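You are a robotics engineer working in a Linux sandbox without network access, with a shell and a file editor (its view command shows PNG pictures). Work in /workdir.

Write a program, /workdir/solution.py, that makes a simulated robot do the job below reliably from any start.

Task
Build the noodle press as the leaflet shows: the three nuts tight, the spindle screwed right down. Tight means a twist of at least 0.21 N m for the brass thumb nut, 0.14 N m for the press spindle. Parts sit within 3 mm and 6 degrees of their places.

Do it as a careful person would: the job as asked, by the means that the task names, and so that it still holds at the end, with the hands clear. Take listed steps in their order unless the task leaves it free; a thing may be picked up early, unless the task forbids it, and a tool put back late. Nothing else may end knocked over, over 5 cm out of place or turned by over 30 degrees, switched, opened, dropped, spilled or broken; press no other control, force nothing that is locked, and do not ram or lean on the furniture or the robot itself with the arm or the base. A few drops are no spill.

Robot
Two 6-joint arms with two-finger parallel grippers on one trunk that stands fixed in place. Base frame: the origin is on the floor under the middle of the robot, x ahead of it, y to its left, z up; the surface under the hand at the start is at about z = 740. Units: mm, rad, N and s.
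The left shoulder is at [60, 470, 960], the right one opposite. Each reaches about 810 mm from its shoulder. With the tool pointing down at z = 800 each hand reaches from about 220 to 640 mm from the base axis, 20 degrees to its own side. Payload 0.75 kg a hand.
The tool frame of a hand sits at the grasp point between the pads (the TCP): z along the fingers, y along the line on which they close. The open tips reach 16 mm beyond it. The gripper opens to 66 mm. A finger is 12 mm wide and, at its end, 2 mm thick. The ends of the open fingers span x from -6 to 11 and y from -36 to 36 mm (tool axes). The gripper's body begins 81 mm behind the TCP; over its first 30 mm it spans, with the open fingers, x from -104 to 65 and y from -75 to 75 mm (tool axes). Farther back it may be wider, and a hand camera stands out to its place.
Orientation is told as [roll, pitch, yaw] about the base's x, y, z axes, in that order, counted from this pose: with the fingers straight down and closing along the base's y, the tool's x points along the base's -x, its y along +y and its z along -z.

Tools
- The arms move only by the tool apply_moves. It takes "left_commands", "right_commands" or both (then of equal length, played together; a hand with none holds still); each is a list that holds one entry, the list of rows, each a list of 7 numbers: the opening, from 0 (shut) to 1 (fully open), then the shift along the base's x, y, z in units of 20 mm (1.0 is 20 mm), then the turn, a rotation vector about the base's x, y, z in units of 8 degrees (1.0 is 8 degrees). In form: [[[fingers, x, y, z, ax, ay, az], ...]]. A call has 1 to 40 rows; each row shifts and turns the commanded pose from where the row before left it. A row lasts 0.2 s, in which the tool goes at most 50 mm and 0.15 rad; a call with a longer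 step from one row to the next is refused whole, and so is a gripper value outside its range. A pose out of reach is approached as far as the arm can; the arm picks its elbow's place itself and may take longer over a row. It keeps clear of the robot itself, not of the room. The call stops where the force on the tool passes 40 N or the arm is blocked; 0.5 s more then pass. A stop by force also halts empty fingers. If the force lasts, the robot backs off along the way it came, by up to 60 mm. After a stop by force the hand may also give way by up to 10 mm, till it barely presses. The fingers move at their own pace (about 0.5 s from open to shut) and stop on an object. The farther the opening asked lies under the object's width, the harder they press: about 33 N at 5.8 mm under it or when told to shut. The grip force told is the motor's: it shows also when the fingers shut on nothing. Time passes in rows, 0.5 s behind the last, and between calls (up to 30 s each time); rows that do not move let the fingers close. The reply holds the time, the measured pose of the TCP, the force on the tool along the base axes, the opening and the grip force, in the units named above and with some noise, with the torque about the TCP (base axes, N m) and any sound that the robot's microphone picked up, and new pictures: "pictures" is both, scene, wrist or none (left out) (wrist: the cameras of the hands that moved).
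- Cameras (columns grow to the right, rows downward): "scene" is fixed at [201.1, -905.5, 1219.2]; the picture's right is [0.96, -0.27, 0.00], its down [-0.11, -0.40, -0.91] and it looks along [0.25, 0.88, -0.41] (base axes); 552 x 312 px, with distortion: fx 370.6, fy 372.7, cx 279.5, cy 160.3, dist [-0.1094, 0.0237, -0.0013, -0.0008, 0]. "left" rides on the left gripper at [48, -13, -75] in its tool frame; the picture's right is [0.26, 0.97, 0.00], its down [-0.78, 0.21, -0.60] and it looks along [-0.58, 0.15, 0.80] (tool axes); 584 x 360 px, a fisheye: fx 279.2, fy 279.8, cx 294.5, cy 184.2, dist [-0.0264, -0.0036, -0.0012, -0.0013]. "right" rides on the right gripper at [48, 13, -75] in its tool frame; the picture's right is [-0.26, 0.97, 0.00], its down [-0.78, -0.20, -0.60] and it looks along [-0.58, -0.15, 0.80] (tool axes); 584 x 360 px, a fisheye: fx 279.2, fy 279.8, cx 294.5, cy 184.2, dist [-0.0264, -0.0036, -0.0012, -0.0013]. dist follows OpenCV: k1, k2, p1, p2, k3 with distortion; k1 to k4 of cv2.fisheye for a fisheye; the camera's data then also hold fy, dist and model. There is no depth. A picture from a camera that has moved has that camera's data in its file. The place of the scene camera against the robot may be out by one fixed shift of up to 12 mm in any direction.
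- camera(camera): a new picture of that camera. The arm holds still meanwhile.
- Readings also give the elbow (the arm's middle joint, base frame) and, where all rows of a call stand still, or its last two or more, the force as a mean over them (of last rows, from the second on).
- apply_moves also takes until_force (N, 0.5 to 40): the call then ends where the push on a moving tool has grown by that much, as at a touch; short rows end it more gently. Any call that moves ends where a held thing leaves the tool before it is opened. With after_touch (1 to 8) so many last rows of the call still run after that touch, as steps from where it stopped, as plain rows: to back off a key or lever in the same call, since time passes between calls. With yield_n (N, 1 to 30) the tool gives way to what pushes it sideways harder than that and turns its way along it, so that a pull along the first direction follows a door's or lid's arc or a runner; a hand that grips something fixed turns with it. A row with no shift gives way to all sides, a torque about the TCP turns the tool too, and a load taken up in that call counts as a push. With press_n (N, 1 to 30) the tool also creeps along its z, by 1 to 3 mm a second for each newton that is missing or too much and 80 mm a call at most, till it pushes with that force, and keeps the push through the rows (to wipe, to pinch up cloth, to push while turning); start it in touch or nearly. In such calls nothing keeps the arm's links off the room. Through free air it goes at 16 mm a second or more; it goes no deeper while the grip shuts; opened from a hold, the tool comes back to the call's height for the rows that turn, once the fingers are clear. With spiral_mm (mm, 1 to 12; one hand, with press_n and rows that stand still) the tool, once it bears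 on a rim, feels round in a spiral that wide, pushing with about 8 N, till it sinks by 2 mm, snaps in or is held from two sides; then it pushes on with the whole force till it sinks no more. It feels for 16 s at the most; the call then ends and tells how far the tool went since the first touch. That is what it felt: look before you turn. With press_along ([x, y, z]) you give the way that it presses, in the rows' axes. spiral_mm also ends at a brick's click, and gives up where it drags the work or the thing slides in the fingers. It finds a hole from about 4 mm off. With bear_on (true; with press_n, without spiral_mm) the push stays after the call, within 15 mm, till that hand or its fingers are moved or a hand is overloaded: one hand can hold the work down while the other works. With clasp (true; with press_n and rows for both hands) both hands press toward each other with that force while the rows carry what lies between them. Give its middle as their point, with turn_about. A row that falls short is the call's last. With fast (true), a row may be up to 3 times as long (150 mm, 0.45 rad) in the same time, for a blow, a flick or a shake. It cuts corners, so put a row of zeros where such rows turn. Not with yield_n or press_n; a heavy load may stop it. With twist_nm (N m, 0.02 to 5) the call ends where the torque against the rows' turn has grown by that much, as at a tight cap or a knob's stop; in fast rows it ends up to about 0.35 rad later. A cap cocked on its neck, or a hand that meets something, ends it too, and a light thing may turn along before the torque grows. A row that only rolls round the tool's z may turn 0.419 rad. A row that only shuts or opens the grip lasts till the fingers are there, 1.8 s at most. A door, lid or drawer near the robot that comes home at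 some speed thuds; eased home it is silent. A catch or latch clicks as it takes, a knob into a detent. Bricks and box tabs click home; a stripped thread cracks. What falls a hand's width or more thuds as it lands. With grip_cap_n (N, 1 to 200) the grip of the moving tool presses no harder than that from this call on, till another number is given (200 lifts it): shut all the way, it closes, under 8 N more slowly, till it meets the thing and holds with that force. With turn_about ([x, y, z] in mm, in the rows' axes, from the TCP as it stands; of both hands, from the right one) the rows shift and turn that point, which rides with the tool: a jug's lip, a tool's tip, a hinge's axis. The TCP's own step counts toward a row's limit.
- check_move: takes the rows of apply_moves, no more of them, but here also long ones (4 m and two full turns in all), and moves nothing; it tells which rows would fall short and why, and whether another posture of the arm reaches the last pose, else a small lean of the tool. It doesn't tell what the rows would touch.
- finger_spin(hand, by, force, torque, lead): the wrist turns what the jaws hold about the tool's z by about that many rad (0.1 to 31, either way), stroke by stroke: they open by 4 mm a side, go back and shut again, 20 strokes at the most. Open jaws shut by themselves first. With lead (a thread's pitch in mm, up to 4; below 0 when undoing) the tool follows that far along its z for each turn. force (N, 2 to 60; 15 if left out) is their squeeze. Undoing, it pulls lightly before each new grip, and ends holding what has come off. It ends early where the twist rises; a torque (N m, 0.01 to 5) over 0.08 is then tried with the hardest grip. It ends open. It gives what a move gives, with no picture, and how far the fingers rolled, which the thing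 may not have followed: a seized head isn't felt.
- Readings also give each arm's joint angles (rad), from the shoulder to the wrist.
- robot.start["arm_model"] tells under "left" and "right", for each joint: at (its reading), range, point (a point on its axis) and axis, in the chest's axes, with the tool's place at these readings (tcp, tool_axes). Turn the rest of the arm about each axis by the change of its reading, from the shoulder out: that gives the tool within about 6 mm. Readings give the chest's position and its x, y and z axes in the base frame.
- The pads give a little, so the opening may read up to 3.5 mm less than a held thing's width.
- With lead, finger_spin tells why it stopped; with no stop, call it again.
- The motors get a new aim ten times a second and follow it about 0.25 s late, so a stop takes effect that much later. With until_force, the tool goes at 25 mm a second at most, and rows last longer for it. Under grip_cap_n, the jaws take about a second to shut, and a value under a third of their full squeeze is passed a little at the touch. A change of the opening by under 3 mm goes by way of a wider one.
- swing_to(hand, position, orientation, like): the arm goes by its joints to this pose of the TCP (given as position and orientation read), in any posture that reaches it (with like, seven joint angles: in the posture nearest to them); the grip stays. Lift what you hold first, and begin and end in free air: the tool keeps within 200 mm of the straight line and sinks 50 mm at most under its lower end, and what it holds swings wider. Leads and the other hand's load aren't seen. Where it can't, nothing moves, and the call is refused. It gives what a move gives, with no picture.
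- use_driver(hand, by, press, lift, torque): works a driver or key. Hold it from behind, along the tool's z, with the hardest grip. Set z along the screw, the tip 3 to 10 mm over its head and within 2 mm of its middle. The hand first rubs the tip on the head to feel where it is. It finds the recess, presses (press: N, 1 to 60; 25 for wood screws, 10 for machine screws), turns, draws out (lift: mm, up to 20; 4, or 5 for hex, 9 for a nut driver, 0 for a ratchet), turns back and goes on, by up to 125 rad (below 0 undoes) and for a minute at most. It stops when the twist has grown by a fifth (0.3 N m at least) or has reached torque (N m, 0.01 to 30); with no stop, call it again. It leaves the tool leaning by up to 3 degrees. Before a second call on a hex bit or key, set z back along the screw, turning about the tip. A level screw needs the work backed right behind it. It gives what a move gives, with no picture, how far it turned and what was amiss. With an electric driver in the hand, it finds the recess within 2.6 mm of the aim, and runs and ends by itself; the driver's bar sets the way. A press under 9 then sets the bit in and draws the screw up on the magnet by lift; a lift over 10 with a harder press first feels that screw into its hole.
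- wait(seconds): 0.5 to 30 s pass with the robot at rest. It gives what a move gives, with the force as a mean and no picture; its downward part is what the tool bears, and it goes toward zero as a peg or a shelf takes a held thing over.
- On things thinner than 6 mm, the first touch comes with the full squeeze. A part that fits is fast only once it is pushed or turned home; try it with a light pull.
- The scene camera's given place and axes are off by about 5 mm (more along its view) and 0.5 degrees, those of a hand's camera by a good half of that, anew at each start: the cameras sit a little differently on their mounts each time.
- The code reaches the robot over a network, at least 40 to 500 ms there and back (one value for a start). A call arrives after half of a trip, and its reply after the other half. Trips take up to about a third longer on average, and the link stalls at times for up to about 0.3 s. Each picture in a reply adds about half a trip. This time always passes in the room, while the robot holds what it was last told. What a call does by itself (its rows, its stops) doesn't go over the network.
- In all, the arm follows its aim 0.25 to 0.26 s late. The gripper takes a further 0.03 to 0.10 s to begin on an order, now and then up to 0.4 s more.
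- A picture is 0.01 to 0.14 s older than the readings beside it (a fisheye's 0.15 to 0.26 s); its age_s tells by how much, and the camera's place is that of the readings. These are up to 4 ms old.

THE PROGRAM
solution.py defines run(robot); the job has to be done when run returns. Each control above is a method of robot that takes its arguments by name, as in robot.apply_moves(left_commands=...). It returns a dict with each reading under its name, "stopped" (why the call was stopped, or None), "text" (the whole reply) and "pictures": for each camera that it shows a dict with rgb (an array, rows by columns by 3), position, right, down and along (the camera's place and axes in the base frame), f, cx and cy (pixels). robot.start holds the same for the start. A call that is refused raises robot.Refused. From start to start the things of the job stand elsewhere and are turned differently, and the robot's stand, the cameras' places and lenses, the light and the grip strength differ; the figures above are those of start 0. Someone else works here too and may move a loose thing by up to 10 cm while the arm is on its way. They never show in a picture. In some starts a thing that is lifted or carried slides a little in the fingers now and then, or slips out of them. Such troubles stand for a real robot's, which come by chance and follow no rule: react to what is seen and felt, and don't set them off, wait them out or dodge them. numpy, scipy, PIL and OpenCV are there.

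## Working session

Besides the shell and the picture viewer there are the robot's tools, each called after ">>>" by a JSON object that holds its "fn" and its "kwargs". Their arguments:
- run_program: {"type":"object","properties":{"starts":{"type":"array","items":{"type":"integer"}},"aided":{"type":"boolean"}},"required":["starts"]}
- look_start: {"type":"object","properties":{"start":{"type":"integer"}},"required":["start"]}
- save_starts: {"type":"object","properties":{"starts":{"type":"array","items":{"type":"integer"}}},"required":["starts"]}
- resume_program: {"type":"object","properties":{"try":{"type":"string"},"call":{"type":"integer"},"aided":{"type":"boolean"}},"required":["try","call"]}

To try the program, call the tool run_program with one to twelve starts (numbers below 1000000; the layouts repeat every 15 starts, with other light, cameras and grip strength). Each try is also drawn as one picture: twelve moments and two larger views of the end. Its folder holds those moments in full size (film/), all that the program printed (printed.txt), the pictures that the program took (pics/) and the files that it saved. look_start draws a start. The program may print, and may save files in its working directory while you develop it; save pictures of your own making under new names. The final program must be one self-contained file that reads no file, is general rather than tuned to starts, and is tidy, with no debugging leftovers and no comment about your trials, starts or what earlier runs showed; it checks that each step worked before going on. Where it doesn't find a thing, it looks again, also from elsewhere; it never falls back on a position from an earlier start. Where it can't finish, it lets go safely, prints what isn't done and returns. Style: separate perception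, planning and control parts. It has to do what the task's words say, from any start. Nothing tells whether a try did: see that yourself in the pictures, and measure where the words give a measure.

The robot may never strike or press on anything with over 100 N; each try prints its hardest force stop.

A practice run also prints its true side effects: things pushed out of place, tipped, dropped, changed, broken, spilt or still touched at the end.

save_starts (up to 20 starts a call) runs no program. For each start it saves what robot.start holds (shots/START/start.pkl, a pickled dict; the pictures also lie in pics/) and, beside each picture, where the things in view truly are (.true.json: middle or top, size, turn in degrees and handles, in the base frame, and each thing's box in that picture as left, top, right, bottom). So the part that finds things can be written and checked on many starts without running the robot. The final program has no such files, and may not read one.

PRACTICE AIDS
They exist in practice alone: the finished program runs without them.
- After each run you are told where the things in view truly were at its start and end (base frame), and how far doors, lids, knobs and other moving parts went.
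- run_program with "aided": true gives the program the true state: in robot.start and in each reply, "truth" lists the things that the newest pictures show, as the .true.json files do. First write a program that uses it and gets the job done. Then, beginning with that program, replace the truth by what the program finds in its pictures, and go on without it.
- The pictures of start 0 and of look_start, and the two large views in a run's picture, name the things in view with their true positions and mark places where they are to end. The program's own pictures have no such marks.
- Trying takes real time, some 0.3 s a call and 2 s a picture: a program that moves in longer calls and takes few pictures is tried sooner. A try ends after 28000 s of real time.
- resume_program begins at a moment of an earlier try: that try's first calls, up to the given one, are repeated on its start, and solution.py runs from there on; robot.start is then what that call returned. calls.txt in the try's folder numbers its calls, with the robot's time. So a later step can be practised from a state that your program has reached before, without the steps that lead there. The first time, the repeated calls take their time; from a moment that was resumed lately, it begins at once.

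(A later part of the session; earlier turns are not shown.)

```bash
cd /workdir; cat src/60_job.py
```

```text
# ======================================================================================
# The job
# ======================================================================================

# Places from which the left hand looks at the table, as x, y, z, lean and roll; the right hand's are their mirror images.
STATIONS = [(500, 560, 980, 0.1, 1.4), (420, 560, 980, -0.15, 2.0), (520, 400, 980, 0.35, 2.7), (430, 300, 1000, 0.0, 1.4),
            (290, 390, 1000, -0.15, 0.0), (560, 210, 990, 0.45, -2.7), (400, 10, 990, 0.45, -2.7), (390, 130, 1000, 0.0, -1.4),
            (270, 170, 1000, -0.15, 0.0)]
PARKED = (330, 420, 1030, 0.0, 0.0)
PATIENCE = 22

# The heights are those of the part's underside above the table when it is home, and of the TCP above that underside.
# A stroke ends where the twist has grown by `stop`; `tight` is the twist that the task asks for.
Thread = collections.namedtuple("Thread", "pitch home tcp width opening period lift stop tight")
THREADS = {NUT: Thread(1.25, 135.0, 21.0, 28.0, 48.0, 0.1, 0.0, 0.19, 0.21),
           SPINDLE: Thread(1.5, 122.0, 58.0, 21.8, 38.0, np.pi, 29.0, 0.145, 0.14)}
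AIMED_TWIST, TWIST_DOUBT = 0.32, 0.06


def station_pose(hand, x, y, z, lean, roll):
    return outward(hand, np.array([x, y * SIDE[hand], z], float), lean, roll * SIDE[hand])


class Job:
    def __init__(self, robot):
        self.arms = {hand: Arm(robot, hand) for hand in HANDS}
        self.scene = self.planner = self.focus = None
        self.tight, self.surveys, self.drags = [], 0, 0

    # ---------------------------------------------------------------- getting about

    def rows_to(self, arm, tool):
        """Rows that take a hand to a pose by a clear way, once the other arm is out of it."""
        end = arm.calibration.joints(tool)
        if end is None:
            raise Setback("a pose lies out of reach")
        rows, arm.parked = [], False
        for q in route(self.scene, arm.calibration, arm.goal, end, max(arm.opening, arm.width), arm.load, arm.in_hand):
            rows += arm.rows_along(arm.path_through([q])) if abs(q - arm.goal).max() > 1e-6 else []
        return rows

    def park(self, arm):
        if not arm.parked:
            arm.go(self.rows_to(arm, station_pose(arm.hand, *PARKED)), hold=1)
            arm.parked = True

    def call_up(self, hand, opening):
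        """Gives the table over to one arm, and opens its fingers."""
        self.park(self.arms[HANDS[hand == HANDS[0]]])
        arm = self.arms[hand]
        arm.opening = opening
        return arm

    def withdraw(self, arm, opening, part):
        """Lets go of a part and draws the fingers off it."""
        arm.set_opening(opening)
        arm.load = None
        arm.go(arm.rows_line(hover_over(arm.aim, part), pace=10), hold=2)

    # ---------------------------------------------------------------- looking

    def tour(self):
        """Views of the whole table from both hands, each time from slightly other places."""
        if self.scene:
            for arm in self.arms.values():
                self.park(arm)
        other = np.array([25 * math.sin(2.1 * self.surveys), 30 * math.sin(4 * self.surveys), 0, 0, 0])
        self.surveys += 1
        views = []
        for pair in zip(STATIONS, STATIONS[::-1]):
            rows = {}
            for arm, station in zip(self.arms.values(), pair):
                arm.opening, arm.parked = FULL_OPENING, False
                q = backward(arm.hand, station_pose(arm.hand, *(station + other)))
                rows[arm] = arm.rows_along(arm.path_through([q])) + [arm.row()]
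            if play(rows):
                raise Setback("the arms were stopped while looking round")
            views += [arm.look() for arm in rows]
        return views

    def glance(self, point):
        """A few views of one place from the nearest hand."""
        arm = self.call_up(nearest_hand(point), FULL_OPENING)

        def remoteness(station):
            camera = station_pose(arm.hand, *station) @ arm.calibration.mount()
            return length(point - camera[:3, 3]) / max(0.05, unit(point - camera[:3, 3]) @ camera[:3, 2]) ** 3

        views = []
        for station in sorted(sorted(STATIONS, key=remoteness)[:4], key=lambda station: station[4]):
            arm.go(self.rows_to(arm, station_pose(arm.hand, *station)), hold=1)
            views.append(arm.look())
        return views

    def survey(self):
        if self.scene is None:
            self.scene = Scene(self.tour())
            self.planner = Planner(self.scene, {hand: arm.calibration for hand, arm in self.arms.items()})
        else:
            self.scene.review(self.tour(), self.planner.likely_places())

    def find_foot_in(self, view):
        scene = self.scene
        if scene.track_foot([view]) < FAINTLY_SEEN and len(view.edges(scene.foot, scene.things)[0]) > 80:
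            raise Setback("the press foot is not where it was")

    # ---------------------------------------------------------------- taking and putting

    def take(self, arm, carry):
        part, grip = carry.part, carry.grip
        part.T, self.focus = carry.take.T, carry.part.middle
        arm.settle(self.rows_to(arm, hover_over(part.T @ grip.tool, part)), rounds=1)
        for _ in range(3):
            before = part.middle
            if self.scene.track_part([arm.look()], part) < CLEARLY_SEEN:
                raise Setback("the %s is not where it was" % part.kind.name)
            arm.settle(arm.rows_line(hover_over(part.T @ grip.tool, part)), tolerance=1.2, rounds=2)
            if length(part.middle - before) < 5:
                break
        arm.go(arm.rows_line(shifted(part.T @ grip.tool, -Z), pace=8), hold=3)
        if length(arm.miss[3:5]) > 2.5 or arm.miss[5] > 2.5:
            arm.settle(tolerance=1.5, rounds=2)
        if part.kind is HOLDER:
            arm.go(arm.rows_line(shifted(arm.aim, -Z * 3.5), pace=2), hold=1)
        if not arm.close_on(grip.width):
            self.withdraw(arm, carry.take.opening, part)
            raise Setback("the fingers missed the %s" % part.kind.name)
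        arm.load, arm.in_hand = part, inverse(grip.tool)

    def rows_lift(self, arm):
        """Rows that lift the load straight up, off any peg; on the rods it is levelled first, so that it does not jam."""
        T, foot = arm.aim @ arm.in_hand, self.scene.foot.T
        on_press = length((T - foot)[:2, 3]) < FOOT_RADIUS - 10
        rows = []
        if on_press and arm.load.kind in SNUG_PARTS and 0.03 < tilt_of(T) < 0.35:
            rows = arm.rows_line(upright(T, T[2, 3]) @ inverse(arm.in_hand), pace=4)
        return rows + arm.rows_line(shifted(arm.aim, Z * max(36.0, on_press * (TABLE_Z + ROD_TOP + 14 - T[2, 3]))), pace=12)

    def sight_load(self, arm):
        """Looks at the load, and measures how it sits in the fingers."""
        view, part = arm.look(), arm.load
        part.T = view.tool @ arm.in_hand
        if self.scene.track_held(view, part, arm.in_hand) > FAINTLY_SEEN:
            arm.in_hand = inverse(view.tool) @ part.T
        else:
            part.T = view.tool @ arm.in_hand
        return view

    def set_down(self, arm, spot, width):
        """Sets the load on the ground in the pose given."""
        part = arm.load
        arm.settle(self.rows_lift(arm) + self.rows_to(arm, shifted(spot, Z * 24) @ inverse(arm.in_hand)), rounds=1)
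        self.focus = spot[:3, 3]
        self.sight_load(arm)
        tool = squared_up(part.T, spot, 0) @ inverse(arm.in_hand)
        arm.settle(arm.rows_line(shifted(tool, Z * 12)), tolerance=1.5, rounds=2)
        arm.go(arm.rows_line(shifted(tool, -Z * 3), pace=4), hold=3)
        part.T = tool @ arm.in_hand
        self.withdraw(arm, width + 2 * RELEASE_GAP + 4, part)
        if self.scene.track_part([arm.look()], part) < FAINTLY_SEEN:
            raise Setback("the %s did not stay where it was set down" % part.kind.name)

    def over_seat(self, arm, step, key, height):
        """The tool pose that holds the load over its seat, with its underside at that height above the table."""
        T = squared_up(arm.aim @ arm.in_hand, self.planner.seat_pose(step, key), seat_spokes(step))
        return T @ pose(p=Z * (height - step.rest)) @ inverse(arm.in_hand)

    def sight_seat(self, arm, step, key):
        """Looks at the load and its seat; returns the twist that would bring the one into the other."""
        view = self.sight_load(arm)
        self.find_foot_in(view)
        for guide in self.scene.mounted(step.guide):
            self.scene.track([view], guide, IN_ITS_SEAT, 2.0)
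        return twist_between(arm.load.T, squared_up(arm.load.T, self.planner.seat_pose(step, key), seat_spokes(step)))

    def line_up(self, arm, step, key, height):
        """Brings the load over its seat till the picture shows it near."""
        for _ in range(4):
            gap = self.sight_seat(arm, step, key)
            if length(gap[3:5]) < 4.5 and length(gap[:3]) < 0.06:
                return
            arm.settle(arm.rows_line(self.over_seat(arm, step, key, height)), tolerance=1.0, rounds=2)

    def enter(self, arm, step, key, grip):
        """Gets the load's first millimetres into its seat."""
        for attempt in range(5):
            self.line_up(arm, step, key, step.entry + LOOKING_GAP)
            if tilt_of(arm.in_hand @ grip.tool) > 0.12:
                T = self.over_seat(arm, step, key, step.rest) @ arm.in_hand
                self.planner.check_room(arm.hand, arm.load, Grip(inverse(arm.in_hand), grip.width), step, T)
            aside = circle(3)[attempt % 3] * 1.1 * (attempt > 1)
            arm.settle(arm.rows_line(shifted(self.over_seat(arm, step, key, step.entry + 7), aside), pace=6), tolerance=0.6, rounds=4)
            for rubs in range(1 if step.kind is DISH else 3):
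                arm.go(self.rows_rub(arm, step, key) if rubs else arm.rows_line(shifted(arm.aim, -Z * (7 + step.probe)), pace=3), hold=2)
                self.sight_seat(arm, step, key)
                if has_entered(step, arm.load.T, self.planner.seat_pose(step, key)):
                    return
            arm.settle(arm.rows_line(shifted(arm.aim, Z * (step.probe + LOOKING_GAP)), pace=6), rounds=1)
        raise Setback("the %s does not go into its place" % step.kind.name)

    def rows_rub(self, arm, step, key):
        """Rows that ease off, rub the load lightly round on what blocks it, and push it on."""
        target = self.over_seat(arm, step, key, step.entry - step.probe - 1)
        eased_off = shifted(target, Z * max(0.0, arm.tool[2, 3] - 4.5 - target[2, 3]))
        return arm.rows_line(eased_off) + arm.rows_wiggle() + arm.rows_line(target, pace=3)

    def lower(self, arm, step, key, drop):
        """Slides the load down its guide, a stretch at a time, and rubs it free where it sticks."""
        first, last = step.entry - step.probe, step.rest + (drop or -2.5)
        for height in np.linspace(first, last, 2 + int((first - last) / 25))[1:] if step.rest < first else ():
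            if step.kind is CUP and height < step.rest + 6:
                arm.settle(arm.rows_line(self.over_seat(arm, step, key, step.rest + 6), pace=9), tolerance=0.8, rounds=2)
            arm.go(arm.rows_line(self.over_seat(arm, step, key, height), pace=9), hold=2)
            for _ in range(2):
                if arm.miss[5] > 8:
                    arm.go(arm.rows_wiggle(), hold=2)
            if arm.miss[5] > 14:
                raise Setback("the %s jams on its way down" % step.kind.name)

    def mount(self, arm, step, put, grip):
        """Puts the load into its seat."""
        part, key = arm.load, put.seat
        above = max(step.entry, ROD_TOP) + LOOKING_GAP
        arm.settle(self.rows_lift(arm) + self.rows_to(arm, shifted(put.T, Z * (above - step.rest)) @ inverse(arm.in_hand)), rounds=1)
        self.focus = self.scene.foot.middle
        if step.entry < ROD_TOP:
            self.line_up(arm, step, key, above)
            arm.settle(arm.rows_line(self.over_seat(arm, step, key, step.entry + LOOKING_GAP)), rounds=1)
        self.enter(arm, step, key, grip)
        self.lower(arm, step, key, put.drop)
        part.T = arm.tool @ arm.in_hand
        self.withdraw(arm, grip.width + 2 * RELEASE_GAP, part)
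        self.check_seat(arm, part, step, key)

    def check_seat(self, arm, part, step, key):
        view, released = arm.look(), part.T
        part.T = squared_up(released, self.planner.seat_pose(step, key), seat_spokes(step))
        self.find_foot_in(view)
        seat = squared_up(released, self.planner.seat_pose(step, key), seat_spokes(step))
        score = self.scene.track_seated(view, part, seat, max(0, released[2, 3] - seat[2, 3]) + 6)
        if score < FAINTLY_SEEN or not self.adopt(part, step, seat):
            raise Setback("the %s does not sit in its place" % part.kind.name)

    def adopt(self, part, step, seat):
        """Counts a part as mounted if it lies in the seat."""
        if part.kind is not step.kind or not sits(step, part.T, seat):
            return False
        T = squared_up(part.T, seat, seat_spokes(step))
        part.T = shifted(T, (part.T - T)[:3, 3] * [1, 1, 0] * (step.entry < ROD_TOP))
        self.scene.loose.remove(part)
        self.scene.foot.riders.append(part)
        return True

    def carry_out(self, carry):
        """Takes a part and puts it down; the way of holding it counts as a failure till that has worked."""
        way = carry.part.kind, carry.hand, carry.grip.lean
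        self.planner.failures[way] += 1
        arm = self.call_up(carry.hand, carry.take.opening)
        self.take(arm, carry)
        if carry.step is SET_DOWN:
            self.set_down(arm, carry.put.T, carry.grip.width)
        else:
            self.mount(arm, carry.step, carry.put, carry.grip)
        self.planner.failures[way] -= 1

    # ---------------------------------------------------------------- drawing the foot nearer

    def draw_foot(self, drag):
        arm, foot, rod = self.call_up(drag.hand, 40.0), self.scene.foot, RODS[drag.rod]
        self.focus, self.drags = foot.middle, self.drags + 1
        rise = Z * (TABLE_Z + ROD_TOP + 36 - drag.tool[2, 3])
        expected = (foot.T @ rod)[:3, 3]
        arm.settle(self.rows_to(arm, shifted(drag.tool, rise)), rounds=1)
        self.find_foot_in(arm.look())
        pin = (foot.T @ rod)[:3, 3]
        tool = shifted(drag.tool, (pin - expected) * [1, 1, 0])
        arm.settle(arm.rows_line(shifted(tool, rise)), tolerance=1.5, rounds=2)
        arm.go(arm.rows_line(tool), hold=2)
        arm.set_opening(0)
        held = arm.width > 3
        moved = self.pull(arm, tool, drag.shift) if held else np.zeros(3)
        arm.set_opening(40.0)
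        arm.go(arm.rows_line(shifted(arm.aim, rise)), hold=2)
        turn = trailed(foot.T[:2, 3], pin[:2], moved[None, :2])[1][0]
        if self.scene.follow_foot(arm.look(), rod, pin + moved, turn) < FAINTLY_SEEN or not held:
            raise Setback("the press foot did not follow the hand")

    def pull(self, arm, tool, shift):
        """Draws a held rod along, leading it by as much as the soft arm lags; returns how far it came."""
        moved, lag = np.zeros(3), np.zeros(3)
        for _ in range(9):
            if (shift - moved) @ unit(shift) < 5:
                break
            stretch = unit(shift - moved) * min(40.0, length(shift - moved))
            arm.go(arm.rows_line(shifted(tool, moved + stretch + lag), pace=7), hold=2)
            moved, lag = (arm.tool - tool)[:3, 3] * [1, 1, 0], -arm.miss[3:] * [1, 1, 0]
            lag = unit(lag) * min(length(lag), DRAG_LAG)
        arm.go(arm.rows_line(shifted(tool, moved)) + arm.rows_dither())
        return moved

    # ---------------------------------------------------------------- screwing

    def sight_screw(self, arm, part):
        """Looks at a nut or the spindle; returns how far it still is above its home."""
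        view, foot, home = arm.look(), self.scene.foot, THREADS[part.kind].home
        self.find_foot_in(view)
        local = inverse(foot.T) @ part.T
        lowest = foot.T @ shifted(local, Z * (home - local[2, 3]))
        if self.scene.track_screw(view, part, lowest) < FAINTLY_SEEN:
            foot.riders.remove(part)
            raise Setback("the %s is not on its thread" % part.kind.name)
        return (inverse(foot.T) @ part.T)[2, 3] - home

    def screw(self, part):
        """Turns a nut or the spindle home and tightens it."""
        thread = THREADS[part.kind]
        hand, tool = self.planner.turning_pose(part, thread)
        arm = self.call_up(hand, thread.opening)
        self.focus = self.scene.foot.middle
        arm.settle(self.rows_to(arm, hover_over(tool, part)), rounds=1)
        left = self.sight_screw(arm, part)
        for _ in range(3):
            tool = self.planner.turning_pose(part, thread, [hand])[1]
            arm.settle(arm.rows_along(arm.path_through([arm.calibration.joints(hover_over(tool, part))])), tolerance=1.0)
            self.straddle(arm, arm.rows_line(tool, pace=8))
            twist = self.tighten(arm, thread) if self.turn_home(arm, thread, left) else 0.0
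            self.withdraw(arm, thread.opening, part)
            left = self.sight_screw(arm, part)
            if left < 3.2 and twist >= thread.tight + TWIST_DOUBT:
                print("A %s is home, tightened with %.2f N m." % (part.kind.name, twist))
                self.tight.append(part)
                return
        raise Setback("the %s does not go home" % part.kind.name)

    def straddle(self, arm, rows):
        """Brings the open fingers round a screw's head."""
        arm.go(rows + [arm.row()] + arm.rows_rest())
        if length(arm.miss[3:5]) > 3.0 or abs(arm.miss[5]) > 2.8:
            arm.settle(tolerance=1.3, rounds=3)

    def turn_home(self, arm, thread, left):
        """Turns stroke by stroke till the twist rises, and tells whether it did; ends with open fingers at a stroke's start."""
        met = False
        while not met and left > -5 and arm.close_on(thread.width):
            first, goal, trim = arm.roll, arm.goal, arm.trim
            stroke = first + ROLL_LIMIT - 0.1
            free = min(stroke, max(0.0, left - 1.5) / thread.pitch * TURN)
            rows = (arm.rows_roll(free) if free else []) + (arm.rows_roll(stroke - free, 0.2) if free < stroke else [])
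            stopped = play({arm: rows}, twist_nm=thread.stop)
            if stopped and "torque" not in stopped:
                raise Setback("the %s arm was %s" % (arm.hand, stopped))
            met, arm.goal, arm.trim = bool(stopped), np.r_[goal[:5], arm.goal[5]], trim
            sink = (first - arm.roll) / TURN * thread.pitch
            arm.set_opening(thread.opening)
            back = (ROLL_LIMIT - 0.1 - arm.roll) // thread.period * thread.period
            lift = thread.lift * (back > 0)
            rows = arm.rows_line(shifted(arm.aim, Z * (lift - min(sink, max(left, 0.0)))), pace=12) + arm.rows_rest() + arm.rows_roll(-back)
            self.straddle(arm, rows + (arm.rows_line(shifted(arm.aim, -Z * lift), pace=12) if lift else []))
            left -= sink
        return met

    def tighten(self, arm, thread):
        """Winds on a little at a time while the grip holds; returns the twist that the screw bore, beyond the wrist's own friction."""
        arm.go(arm.rows_roll(0.06), hold=3)
        friction, twist = max(arm.twist, 0.0), 0.0
        if arm.close_on(thread.width):
            while twist < AIMED_TWIST and arm.roll > 0.3 - ROLL_LIMIT and arm.width > thread.width - 2.8:
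                arm.go(arm.rows_roll(np.clip(0.6 * (AIMED_TWIST - twist), 0.05, 0.15), 0.08), hold=3)
                twist = max(twist, arm.twist - friction)
        return twist

    # ---------------------------------------------------------------- the order of things

    def next_step(self):
        """Does the next piece of the job."""
        scene, planner = self.scene, self.planner
        for step in STEPS:
            seats = planner.open_seats(step)
            slack = [part for part in scene.mounted(step.kind) if step.kind in THREADS and part not in self.tight]
            if seats or slack:
                break
        if scene.missing and self.surveys < 3 or seats and not any(part.kind is step.kind for part in scene.loose):
            self.focus = None
            raise Setback("not found: " + ", ".join(kind.name for kind in scene.missing))
        drag = next_drag(planner, np.inf if self.drags else 720.0)
        carry = clearing_carry(planner, drag) if drag else planner.next_carry(step) if seats else None
        if carry:
            self.carry_out(carry)
        elif drag:
            self.draw_foot(drag)
        else:
            self.screw(slack[0])

    def free_hand(self, arm):
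        """Empties a hand after a setback and lifts it clear."""
        part = arm.load
        arm.rewind()
        if part and arm.width > 1.0:
            part.T = arm.tool @ arm.in_hand
            width = arm.width
            self.set_down(arm, self.planner.spot_for_load(arm.hand, part, Grip(inverse(arm.in_hand), width, 0)), width)
        elif not arm.parked:
            if part:
                self.scene.loose.remove(part)
                arm.load, self.focus = None, arm.tool[:3, 3] * [1, 1, 0] + Z * BOARD_Z
            arm.set_opening(max(arm.opening, arm.width + 10))
            lifted = raised(arm.calibration, arm.goal, 40)
            arm.go(arm.rows_along(arm.path_through([arm.goal if lifted is None else lifted])))

    def recover(self):
        """Empties the hands and looks anew, first at the place of the trouble, then everywhere."""
        if self.scene:
            for arm in self.arms.values():
                self.free_hand(arm)
        focus, self.focus = self.focus, None
        if focus is not None:
            self.scene.review(self.glance(focus), self.planner.likely_places(), focus, 190.0)
        if focus is None or self.scene.missing:
            self.survey()
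        for (step, seat), part in itertools.product(self.planner.next_seats(), list(self.scene.loose)):
            self.adopt(part, step, seat)

    def undone(self):
        mounted = self.scene.foot.riders if self.scene else []
        return ["%s a %s" % (verb, kind.name) for verb, kinds, done in (("place", PARTS, mounted), ("tighten", THREADS, self.tight))
                for kind in kinds for _ in range(kind.count - sum(part.kind is kind for part in done))]

    def run(self):
        """Works on till the job is done, or till it has not got any further for a long while."""
        action, least, patience = self.recover, np.inf, PATIENCE
        while self.undone() and patience:
            try:
                action()
                action = self.next_step
            except Setback as setback:
                print("Setback:", setback)
                action = self.recover
            left = len(self.undone())
            least, patience = min(least, left), PATIENCE if left < least else patience - 1
        self.finish()

    def finish(self):
        for arm in self.arms.values():
            try:
                if self.scene:
                    self.free_hand(arm) if self.undone() else None
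                    self.park(arm)
            except Setback as setback:
                print("Could not clear the %s hand: %s" % (arm.hand, setback))
        print("Not done: " + "; ".join(self.undone()) if self.undone() else "The noodle press is built.")


def run(robot):
    Job(robot).run()
```

```bash
cd /workdir; cat src/30_view.py src/31_sweep.py src/36_scene.py
```

```text
# ======================================================================================
# Perception: pictures, and fitting shapes to their edges
# ======================================================================================

def sampled(image, pixels, border=cv2.BORDER_CONSTANT):
    """The image's values at an array of (column, row) pairs."""
    flat = np.asarray(pixels, np.float32).reshape(-1, 2)
    padded = np.resize(flat, (len(flat) // 1024 + 1, 1024, 2)) if len(flat) > 1024 else np.resize(flat, (1, len(flat) + 1, 2))
    values = cv2.remap(image, padded, None, cv2.INTER_LINEAR, borderMode=border)
    return values.reshape(-1, *image.shape[2:])[:len(flat)].reshape(np.shape(pixels)[:-1] + image.shape[2:])


def blurred(image, sigma):
    return cv2.GaussianBlur(image, (0, 0), sigma)


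def ramp(values, zero, one):
    return np.clip((values - zero) / (one - zero), 0, 1)


class View:
    """A picture from a hand's camera. Its twist is the part of its pose that the calibration does not explain."""

    SPREAD = np.array([0.003, 0.003, 0.003, 0.9, 0.9, 0.9])

    def __init__(self, picture, calibration, q, width):
        self.rgb = np.asarray(picture["rgb"])
        self.focus, self.centre = np.array([picture["f"], picture["fy"]]), np.array([picture["cx"], picture["cy"]])
        self.distortion = np.array(picture["dist"])
        self.calibration, self.q, self.width = calibration, q, width
        self.twist = np.zeros(6)
        self.place()

    def place(self):
        self.pose = nudged(self.calibration.tool(self.q) @ self.calibration.mount(), self.twist)
        self.eye = self.pose[:3, 3]

    @property
    def tool(self):
        return self.pose @ inverse(self.calibration.mount())

    def project(self, points, camera=None):
        camera = self.pose if camera is None else camera
        local = (points - camera[:3, 3]) @ camera[:3, :3]
        radius = np.hypot(local[..., 0], local[..., 1]) + 1e-9
        angle = np.arctan2(radius, local[..., 2])
        square, k = np.minimum(angle, 1.4) ** 2, self.distortion
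        bent = angle * (1 + square * (k[0] + square * (k[1] + square * (k[2] + square * k[3]))))
        return local[..., :2] * (bent / radius)[..., None] * self.focus + self.centre

    def slopes(self, points, camera=None):
        """The points' pixels, and how these move per mm along each axis."""
        pixels = self.project(points + np.vstack([np.zeros(3), np.eye(3) * 0.01])[:, None], camera)
        return pixels[0], np.moveaxis(pixels[1:] - pixels[0], 0, -1) / 0.01

    def clear(self):
        """255 where the picture shows the room, 0 on the fingers and beyond the lens's circle."""
        rows, columns = self.rgb.shape[:2]
        mask = np.zeros((rows, columns), np.uint8)
        cv2.circle(mask, (columns // 2, rows // 2), int(0.485 * columns), 255, -1)
        for piece in FINGER_PIECES:
            for corners in on_fingers(piece, self.width):
                points = np.linspace(corners[:, None], corners[None], 7).reshape(-1, 3)
                cv2.fillConvexPoly(mask, cv2.convexHull(self.project(points, self.calibration.mount()).astype(np.int32)), 0)
        return cv2.erode(mask, np.ones((5, 5), np.uint8), borderValue=0)

    def shows(self, pixels):
        return sampled(self.clear, pixels) == 255

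    def white(self):
        """The brightness of well-lit ground."""
        return max(40.0, float(np.percentile(self.rgb[..., 1][self.clear > 0], 80)))

    def smooth(self):
        return blurred(self.rgb.astype(np.float32), 0.6)

    def grain(self):
        """The edges in the picture: their direction as a doubled angle, at a length that saturates with contrast."""
        image = blurred(np.sqrt(self.rgb.astype(np.float32) / self.white + 0.04), 0.9)
        gx, gy = (cv2.Sobel(image, -1, *order) / 8 for order in ((1, 0), (0, 1)))
        xx, yy, xy = (gx * gx).sum(2), (gy * gy).sum(2), (gx * gy).sum(2)
        field = np.stack([xx - yy, 2 * xy], -1) / (xx + yy + 0.022 ** 2)[..., None]
        return field * (self.clear > 0)[..., None]

    def unhidden(self, points, blockers):
        """Which of the points are in the picture, with none of the blockers before them."""
        seen = self.shows(self.project(points))
        rays = unit(points - self.eye)
        for blocker in blockers:
            offset = blocker.middle - self.eye
            near = seen & (offset @ offset - (rays @ offset) ** 2 < blocker.kind.reach ** 2)
            if near.any():
                seen[near] = ~blocker.hides(points[near], self.eye)
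        return seen

    def edges(self, thing, blockers=(), spacing=5.0):
        """Points on the edges of a thing and its snug riders that the picture should show, with their tangents."""
        points, tangents = [], []
        for part in [thing] + [rider for rider in thing.riders if rider.kind in SNUG_PARTS]:
            p, t = part.kind.edges(carried(inverse(part.T), self.eye), spacing / self.focus[0] * (2.5 if part.kind is BOARD else 1))
            points.append(carried(part.T, p))
            tangents.append(t @ part.T[:3, :3].T)
        points, tangents = np.vstack(points), np.vstack(tangents)
        seen = self.unhidden(points, {*thing.group, *blockers})
        return points[seen], tangents[seen]


def edge_normals(slopes, tangents):
    along = unit(np.einsum("nij,nj->ni", slopes, tangents))
    return np.stack([-along[:, 1], along[:, 0]], 1)


def profiles(image, pixels, normals, offsets):
    """The image across each edge point, averaged a little along the edge."""
    line = pixels[:, None] + normals[:, None] * offsets[:, None]
    along = (normals[:, ::-1] * [1, -1])[:, None]
    return sampled(image, np.stack([line - 1.2 * along, line, line + 1.2 * along]), cv2.BORDER_REPLICATE).mean(0)


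def nearest_edges(image, pixels, normals, sigma, faint):
    """How far along its normal each point lies from the likeliest edge near it, and how clear that edge is."""
    offsets = span(max(2, 2.5 * sigma) + 1, 0.5)
    values = profiles(image, pixels, normals, offsets)
    slope = length(values[:, 2:] - values[:, :-2])
    before, here, after = slope[:, :-2], slope[:, 1:-1], slope[:, 2:]
    merit = ((here >= after) & (here > before)) * here / (here + 4 * faint) * np.exp(-0.5 * (offsets[2:-2] / sigma) ** 2)
    best = np.arange(len(pixels)), merit.argmax(1)
    fraction = (before[best] - after[best]) / np.minimum(before[best] - 2 * here[best] + after[best], -1e-6)
    clarity = (merit[best] > 0) * here[best] ** 2 / (here[best] ** 2 + (2 * faint) ** 2)
    return offsets[2:-2][best[1]] + np.clip(fraction / 4, -0.5, 0.5), clarity


def edge_gaps(view, thing, pixels, normals, sigma):
    return nearest_edges(view.smooth, pixels, normals, sigma, 0.02 * view.white)


def adjust(views, things, sigmas, blockers=(), cameras=True, calibrations=(), gaps=edge_gaps):
    """Moves the things, and if wished the cameras and calibrations, till the edges in the views agree with them.

    Each sigma gives one round, in which edges are sought about that many pixels off. Returns the share of each
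    thing's edge points that met an edge, and their number.
    """
    blocks, size = {}, 0
    for owner in [*things, *(views if cameras else ()), *calibrations]:
        blocks[owner] = np.arange(size, size + (15 if owner in calibrations else 6))
        size += len(blocks[owner])
    levers = {view: view.calibration.camera_slopes(view.q) for view in views if view.calibration in blocks}
    for count, sigma in enumerate(sigmas):
        if count % 3 == 0:
            edges = {(view, thing): (*view.edges(thing, blockers), inverse(thing.T)) for view in views for thing in things}
        H, b = np.zeros((size, size)), np.zeros(size)
        met = {thing: np.zeros(2) for thing in things}
        for (view, thing), (points, tangents, back) in edges.items():
            if len(points) < 4:
                continue
            moved = thing.T @ back
            points = carried(moved, points)
            pixels, slopes = view.slopes(points)
            normals = edge_normals(slopes, tangents @ moved[:3, :3].T)
            gap, clarity = gaps(view, thing, pixels, normals, sigma)
            met[thing] += (clarity * np.exp(-0.5 * (gap / 1.2) ** 2)).sum(), len(points)
            weight = clarity / (1 + (gap / (0.6 * sigma)) ** 2) / (0.4 + 0.2 * sigma) ** 2
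            pull = np.einsum("ni,nij->nj", normals, slopes)
            columns = {thing: np.hstack([np.cross(points - thing.T[:3, 3], pull), pull])}
            if cameras:
                columns[view] = -np.hstack([np.cross(points - view.eye, pull), pull])
            if view in levers:
                columns[view.calibration] = columns[view] @ levers[view]
            A, index = np.hstack(list(columns.values())), np.concatenate([blocks[owner] for owner in columns])
            H[np.ix_(index, index)] += A.T @ (A * weight[:, None])
            b[index] += A.T @ (weight * gap)
        for owner, index in blocks.items():
            if owner in things:
                firmness, off = owner.firmness, twist_between(owner.expected, owner.T)
            elif owner in calibrations:
                firmness, off = np.diag(1 / owner.spread), owner.values - owner.expected
            else:
                firmness, off = np.diag(1 / (View.SPREAD * max(1.0, sigma / 3))), owner.twist
            H[np.ix_(index, index)] += firmness.T @ firmness
            b[index] -= firmness.T @ firmness @ off
        step = np.linalg.solve(H, b)
        for thing in things:
            thing.move_to(nudged(thing.T, step[blocks[thing]]))
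        for calibration in calibrations:
            calibration.values = calibration.values + step[blocks[calibration]]
        for view in views if cameras else ():
            view.twist = view.twist + step[blocks[view]]
            view.place()
    return {thing: (hits / (total + 8), total) for thing, (hits, total) in met.items()}


def calibrate_mount(views):
    """Finds how a camera sits on its hand from the outline of the open fingers."""
    view, calibration = views[0], views[0].calibration
    brightest = blurred(np.sort([v.rgb for v in views], 0)[-2].astype(np.float32), 0.6)
    points, tangents = [], []
    for first, second, start, end, count in FINGER_EDGES:
        for a, b in on_fingers(np.array([FINGER_CORNERS[first], FINGER_CORNERS[second]]), view.width):
            points.append(a + np.linspace(start, end, count)[:, None] * (b - a))
            tangents.append(np.tile(unit(b - a), (count, 1)))
    points, tangents = np.vstack(points), np.vstack(tangents)
    fits, firmness = [], calibration.spread[9:] ** -2
    for shift in [np.zeros(3), *grid(*[(-3.5, 3.5)] * 3)]:
        twist = np.r_[0, 0, 0, shift]
        for sigma in (10, 8, 6, 4, 3, 2, 1.5, 1, 1):
            mount = nudged(calibration.told_mount, twist)
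            pixels, slopes = view.slopes(points, mount)
            normals = edge_normals(slopes, tangents)
            gap, clarity = nearest_edges(brightest, pixels, normals, sigma, 8.0)
            weight = clarity / (1 + (gap / sigma) ** 2) / 0.5 ** 2
            pull = np.einsum("ni,nij->nj", normals, slopes)
            A = -np.hstack([np.cross(points - mount[:3, 3], pull), pull])
            twist = twist + np.linalg.solve(A.T @ (A * weight[:, None]) + np.diag(firmness), A.T @ (weight * gap) - firmness * twist)
        fits.append((np.mean(clarity * np.exp(-gap ** 2)), twist))
    quality, twist = max(fits, key=lambda fit: fit[0])
    calibration.values[9:] = calibration.expected[9:] = twist
    calibration.spread[9:] = np.repeat([0.001, 0.15], 3)
    return quality


def sweep(views, thing, shifts, blockers=(), spacing=6.0):
    """How well the views' edges agree with the thing at each shift from its pose, from 0 to 1."""
    total, count = np.zeros(len(shifts)), 20
    for view in views:
        points, tangents = view.edges(thing, blockers, spacing)
        if len(points) > 3:
            pixels, slopes = view.slopes(points)
            nx, ny = edge_normals(slopes, tangents).T
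            field = sampled(view.grain, pixels + (shifts @ slopes.reshape(-1, 3).T).reshape(len(shifts), -1, 2))
            total += field.reshape(len(shifts), -1) @ np.stack([nx * nx - ny * ny, 2 * nx * ny], 1).ravel()
            count += len(points)
    return total / count


def move_to_best(views, thing, poses, shifts, blockers=(), spacing=6.0, doubt=0.0):
    """Moves the thing to whichever of the poses, each tried at all shifts, fits best; doubt is taken off the scores."""
    scores = []
    for T in poses:
        thing.move_to(T)
        scores.append(sweep(views, thing, shifts, blockers, spacing))
    which, shift = np.unravel_index(np.argmax(np.array(scores) - doubt), (len(poses), len(shifts)))
    thing.move_to(shifted(poses[which], shifts[shift]))


# ======================================================================================
# Perception: keeping track of everything
# ======================================================================================

FAINTLY_SEEN = 0.22
UNDER_CAMERA = np.array([0.007, 0.007, 0.015, 4.0, 4.0, 2.0])
STANDING = np.array([1e-4, 1e-4, 0.05, 3.0, 3.0, 1.2])
IN_FINGERS = np.array([0.05, 0.15, 0.05, 4.0, 0.7, 4.0])
IN_ITS_SEAT = np.array([0.01, 0.01, 0.02, 1.5, 1.5, 0.5])
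NEAR_ITS_SEAT = np.array([0.03, 0.03, 0.02, 1.5, 1.5, 2.0])
ON_ITS_THREAD = np.array([0.005, 0.005, 0.05, 0.4, 0.4, 2.0])
CLOSE_FIT = (2.5, 2, 1.5, 1.2, 1, 1)


def upright(T, z):
    return pose(swing(T[:3, 2], Z) @ T[:3, :3], (*T[:2, 3], z))


def yawed(T, angles):
    return [nudged(T, np.r_[0, 0, angle, 0, 0, 0]) for angle in angles]


class Scene:
    """All that is known of the table: the foot with what is mounted on it, the loose parts and the fixtures."""

    def __init__(self, views):
        for calibration in {view.calibration for view in views}:
            calibrate_mount([view for view in views if view.calibration is calibration])
        for view in views:
            view.place()
        self.foot, self.boards = find_ground(views)
        if evidence(views, self.foot, ()) < CLEARLY_SEEN:
            raise Setback("the press foot was not found")
        self.fixtures = [find_leaflet(views, self.boards), Thing(PEGS, self.boards[0].T), Thing(STAND, self.boards[1].T)]
        middle = np.mean([board.middle[1] for board in self.boards])
        self.low, self.high = np.array([find_table_edge(views), middle - 620]), np.array([780, middle + 620])
        self.loose = []
        self.loose += find_parts(views, self.missing, self.plan(), self.boards, self.things)

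    @property
    def things(self):
        return self.foot.group + self.loose + self.fixtures

    @property
    def missing(self):
        known = [thing.kind for thing in self.things]
        return [kind for kind in PARTS for _ in range(kind.count - known.count(kind))]

    def mounted(self, kind):
        return [part for part in self.foot.riders if part.kind is kind]

    def cloud(self, without=()):
        """Points on all that a hand has to keep clear of."""
        return np.vstack([thing.skin for thing in self.things if thing not in without] + [ROBOT_STAND.skin]).astype(np.float32)

    def plan(self, centre=None, reach=np.inf):
        centre = self.low if centre is None else centre[:2]
        return Plan(2.5, np.clip(centre - reach, self.low, self.high - 50), np.clip(centre + reach, self.low + 50, self.high))

    def review(self, views, places, centre=None, reach=np.inf):
        """Checks what the views show against what is known, and seeks what has gone, also at places on the foot."""
        balance(views, self.boards)
        inside = [thing for thing in (self.foot, *self.loose) if centre is None or length(thing.middle[:2] - centre[:2]) < reach]
        for thing in inside:
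            near = closest_views(views, thing.middle, 6)
            if thing is self.foot and len(near) > 1:
                if self.track_foot(near) < CLEARLY_SEEN:
                    self.find_foot(views)
                self.foot.move_to(upright(self.foot.T, TABLE_Z))
                self.foot.expect(FLAT)
                adjust(near, [self.foot], CLOSE_FIT, self.things)
            elif len(near) > 1 and self.track_part(near, thing) < CLEARLY_SEEN:
                self.loose.remove(thing)
        hints = [self.sighting_over(views, kind, self.foot.T @ T, heights) for kind, T, heights in places if kind in self.missing]
        self.loose += find_parts(views, self.missing, self.plan(centre, reach), self.boards, self.things, hints)

    def sighting_over(self, views, kind, seat, heights):
        """The evidence for a part in a seat, or stuck at about one of the heights above it, and that part."""
        part, near = Thing(kind, seat), closest_views(views, seat[:3, 3], 6)
        tips = np.outer(np.arange(0, np.pi, 0.06), Z) if kind is SPINDLE else np.vstack([np.zeros(3), circle(6) * 0.07, circle(8) * 0.15])
        twists = np.array([np.r_[tip, 0, 0, height] for tip in tips for height in heights])
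        shifts = grid(span(1.5, 1.5), span(1.5, 1.5), span(7.5, 1.5))
        move_to_best(near, part, [nudged(seat, twist) for twist in twists], shifts, self.things, doubt=0.2 * length(twists[:, None, :2]))
        part.expect(ASKEW)
        adjust(near, [part], CLOSE_FIT, self.things, cameras=False)
        return evidence(near, part, self.things), part

    def find_foot(self, views):
        """Seeks the foot after someone has moved it."""
        plan, old = self.plan(self.foot.middle, 160), upright(self.foot.T, TABLE_Z)
        spot = plan.peak(Relief(views, plan, self.boards).match(DISC, pose(p=Z * TABLE_Z)))
        poses = yawed(pose(old[:3, :3], (*spot, TABLE_Z)), span(TURN / 6, 0.025))
        move_to_best(views, self.foot, poses, grid(span(3, 1.5), span(3, 1.5), [0]), spacing=12)
        if self.track_foot(views) < FAINTLY_SEEN:
            self.foot.move_to(old)
            raise Setback("the press foot was not found")

    def track(self, views, thing, spread, reach, yaws=(0.0,)):
        """Refits a thing that should be near where it was; it stays there unless the views bear out the fit."""
        balance(views, self.boards)
        before, shifts = thing.T, grid(span(reach, 1.0), span(reach, 1.0), [0])
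        move_to_best(views, thing, yawed(before, yaws), shifts, self.things, doubt=0.003 * length(shifts) + 0.5 * np.abs(yaws)[:, None])
        thing.expect(spread)
        adjust(views, [thing], CLOSE_FIT, self.things, cameras=False)
        score = evidence(views, thing, self.things)
        if score < FAINTLY_SEEN:
            thing.move_to(before)
        return score

    def track_foot(self, views, reach=9.0):
        self.foot.move_to(upright(self.foot.T, TABLE_Z))
        return self.track(views, self.foot, UNDER_CAMERA, reach, span(0.06, 0.015))

    def track_part(self, views, part):
        level = tilt_of(part.T) < 0.01
        yaws = span(0.06, 0.02) if part.kind.spokes or not level else (0.0,)
        return self.track(views, part, STANDING if level else ASKEW, 11.0, yaws)

    def track_held(self, view, part, in_hand, scope=1):
        """Refits a held part, which may have slid, spun or swung in the fingers; returns the evidence for it."""
        balance([view], self.boards)
        tool, slides = view.tool, grid(span(7 * scope, 0.8), span(1, 1), span(7 * scope, 0.8))
        pads, angles, part.T = tool @ pose(p=(PAD_MIDDLE, 0, 8)), span(0.24 * scope, 0.03), tool @ in_hand
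        doubt = (0.25 * abs(angles)[:, None] + 0.006 * length(slides * [1, 3, 1])) / scope
        for hinge, turn in [(part.T, rot_z)] * (part.kind in (BRIDGE, SPINDLE)) + [(pads, rot_y)]:
            poses = [hinge @ pose(turn(angle)) @ inverse(hinge) @ part.T for angle in angles]
            move_to_best([view], part, poses, slides @ tool[:3, :3].T, self.things, doubt=doubt)
        part.expect(IN_FINGERS, pads)
        adjust([view], [part], (4, 3) + CLOSE_FIT, self.things, cameras=False)
        score = evidence([view], part, self.things)
        return score if score > CLEARLY_SEEN or scope > 1 else self.track_held(view, part, in_hand, 2)

    def track_seated(self, view, part, seat, highest):
        """Fits a part that was let go over its seat, and may have stuck on its way down."""
        shifts = grid(span(2, 1.0), span(2, 1.0), np.arange(0, highest, 1.0))
        move_to_best([view], part, [seat], shifts, self.things, doubt=0.02 * length(shifts[:, :2]) + 0.001 * shifts[:, 2])
        part.expect(NEAR_ITS_SEAT)
        adjust([view], [part], CLOSE_FIT, self.things, cameras=False)
        return evidence([view], part, self.things)

    def track_screw(self, view, part, lowest):
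        """Fits a nut or the spindle somewhere on its thread, above its lowest pose."""
        poses = yawed(lowest, np.arange(0, np.pi, 0.02) if part.kind.spokes else [0.0])
        shifts = grid(span(1, 1.0), span(1, 1.0), np.arange(-1, 18, 0.5))
        move_to_best([view], part, poses, shifts, self.things, doubt=0.02 * length(shifts[:, :2]))
        part.expect(ON_ITS_THREAD)
        adjust([view], [part], CLOSE_FIT, self.things, cameras=False)
        return evidence([view], part, self.things)

    def follow_foot(self, view, rod, pin, turn):
        """Refits the foot after one of its rods was drawn to the pin, which turned it by about that much."""
        held = pose(rot_z(turn) @ (self.foot.T @ rod)[:3, :3], (*pin[:2], TABLE_Z))
        poses = [T @ inverse(rod) for T in yawed(held, span(0.6, 0.015))]
        move_to_best([view], self.foot, poses, grid(span(6, 1.5), span(6, 1.5), [0]), self.things, 10)
        return self.track_foot([view])
```

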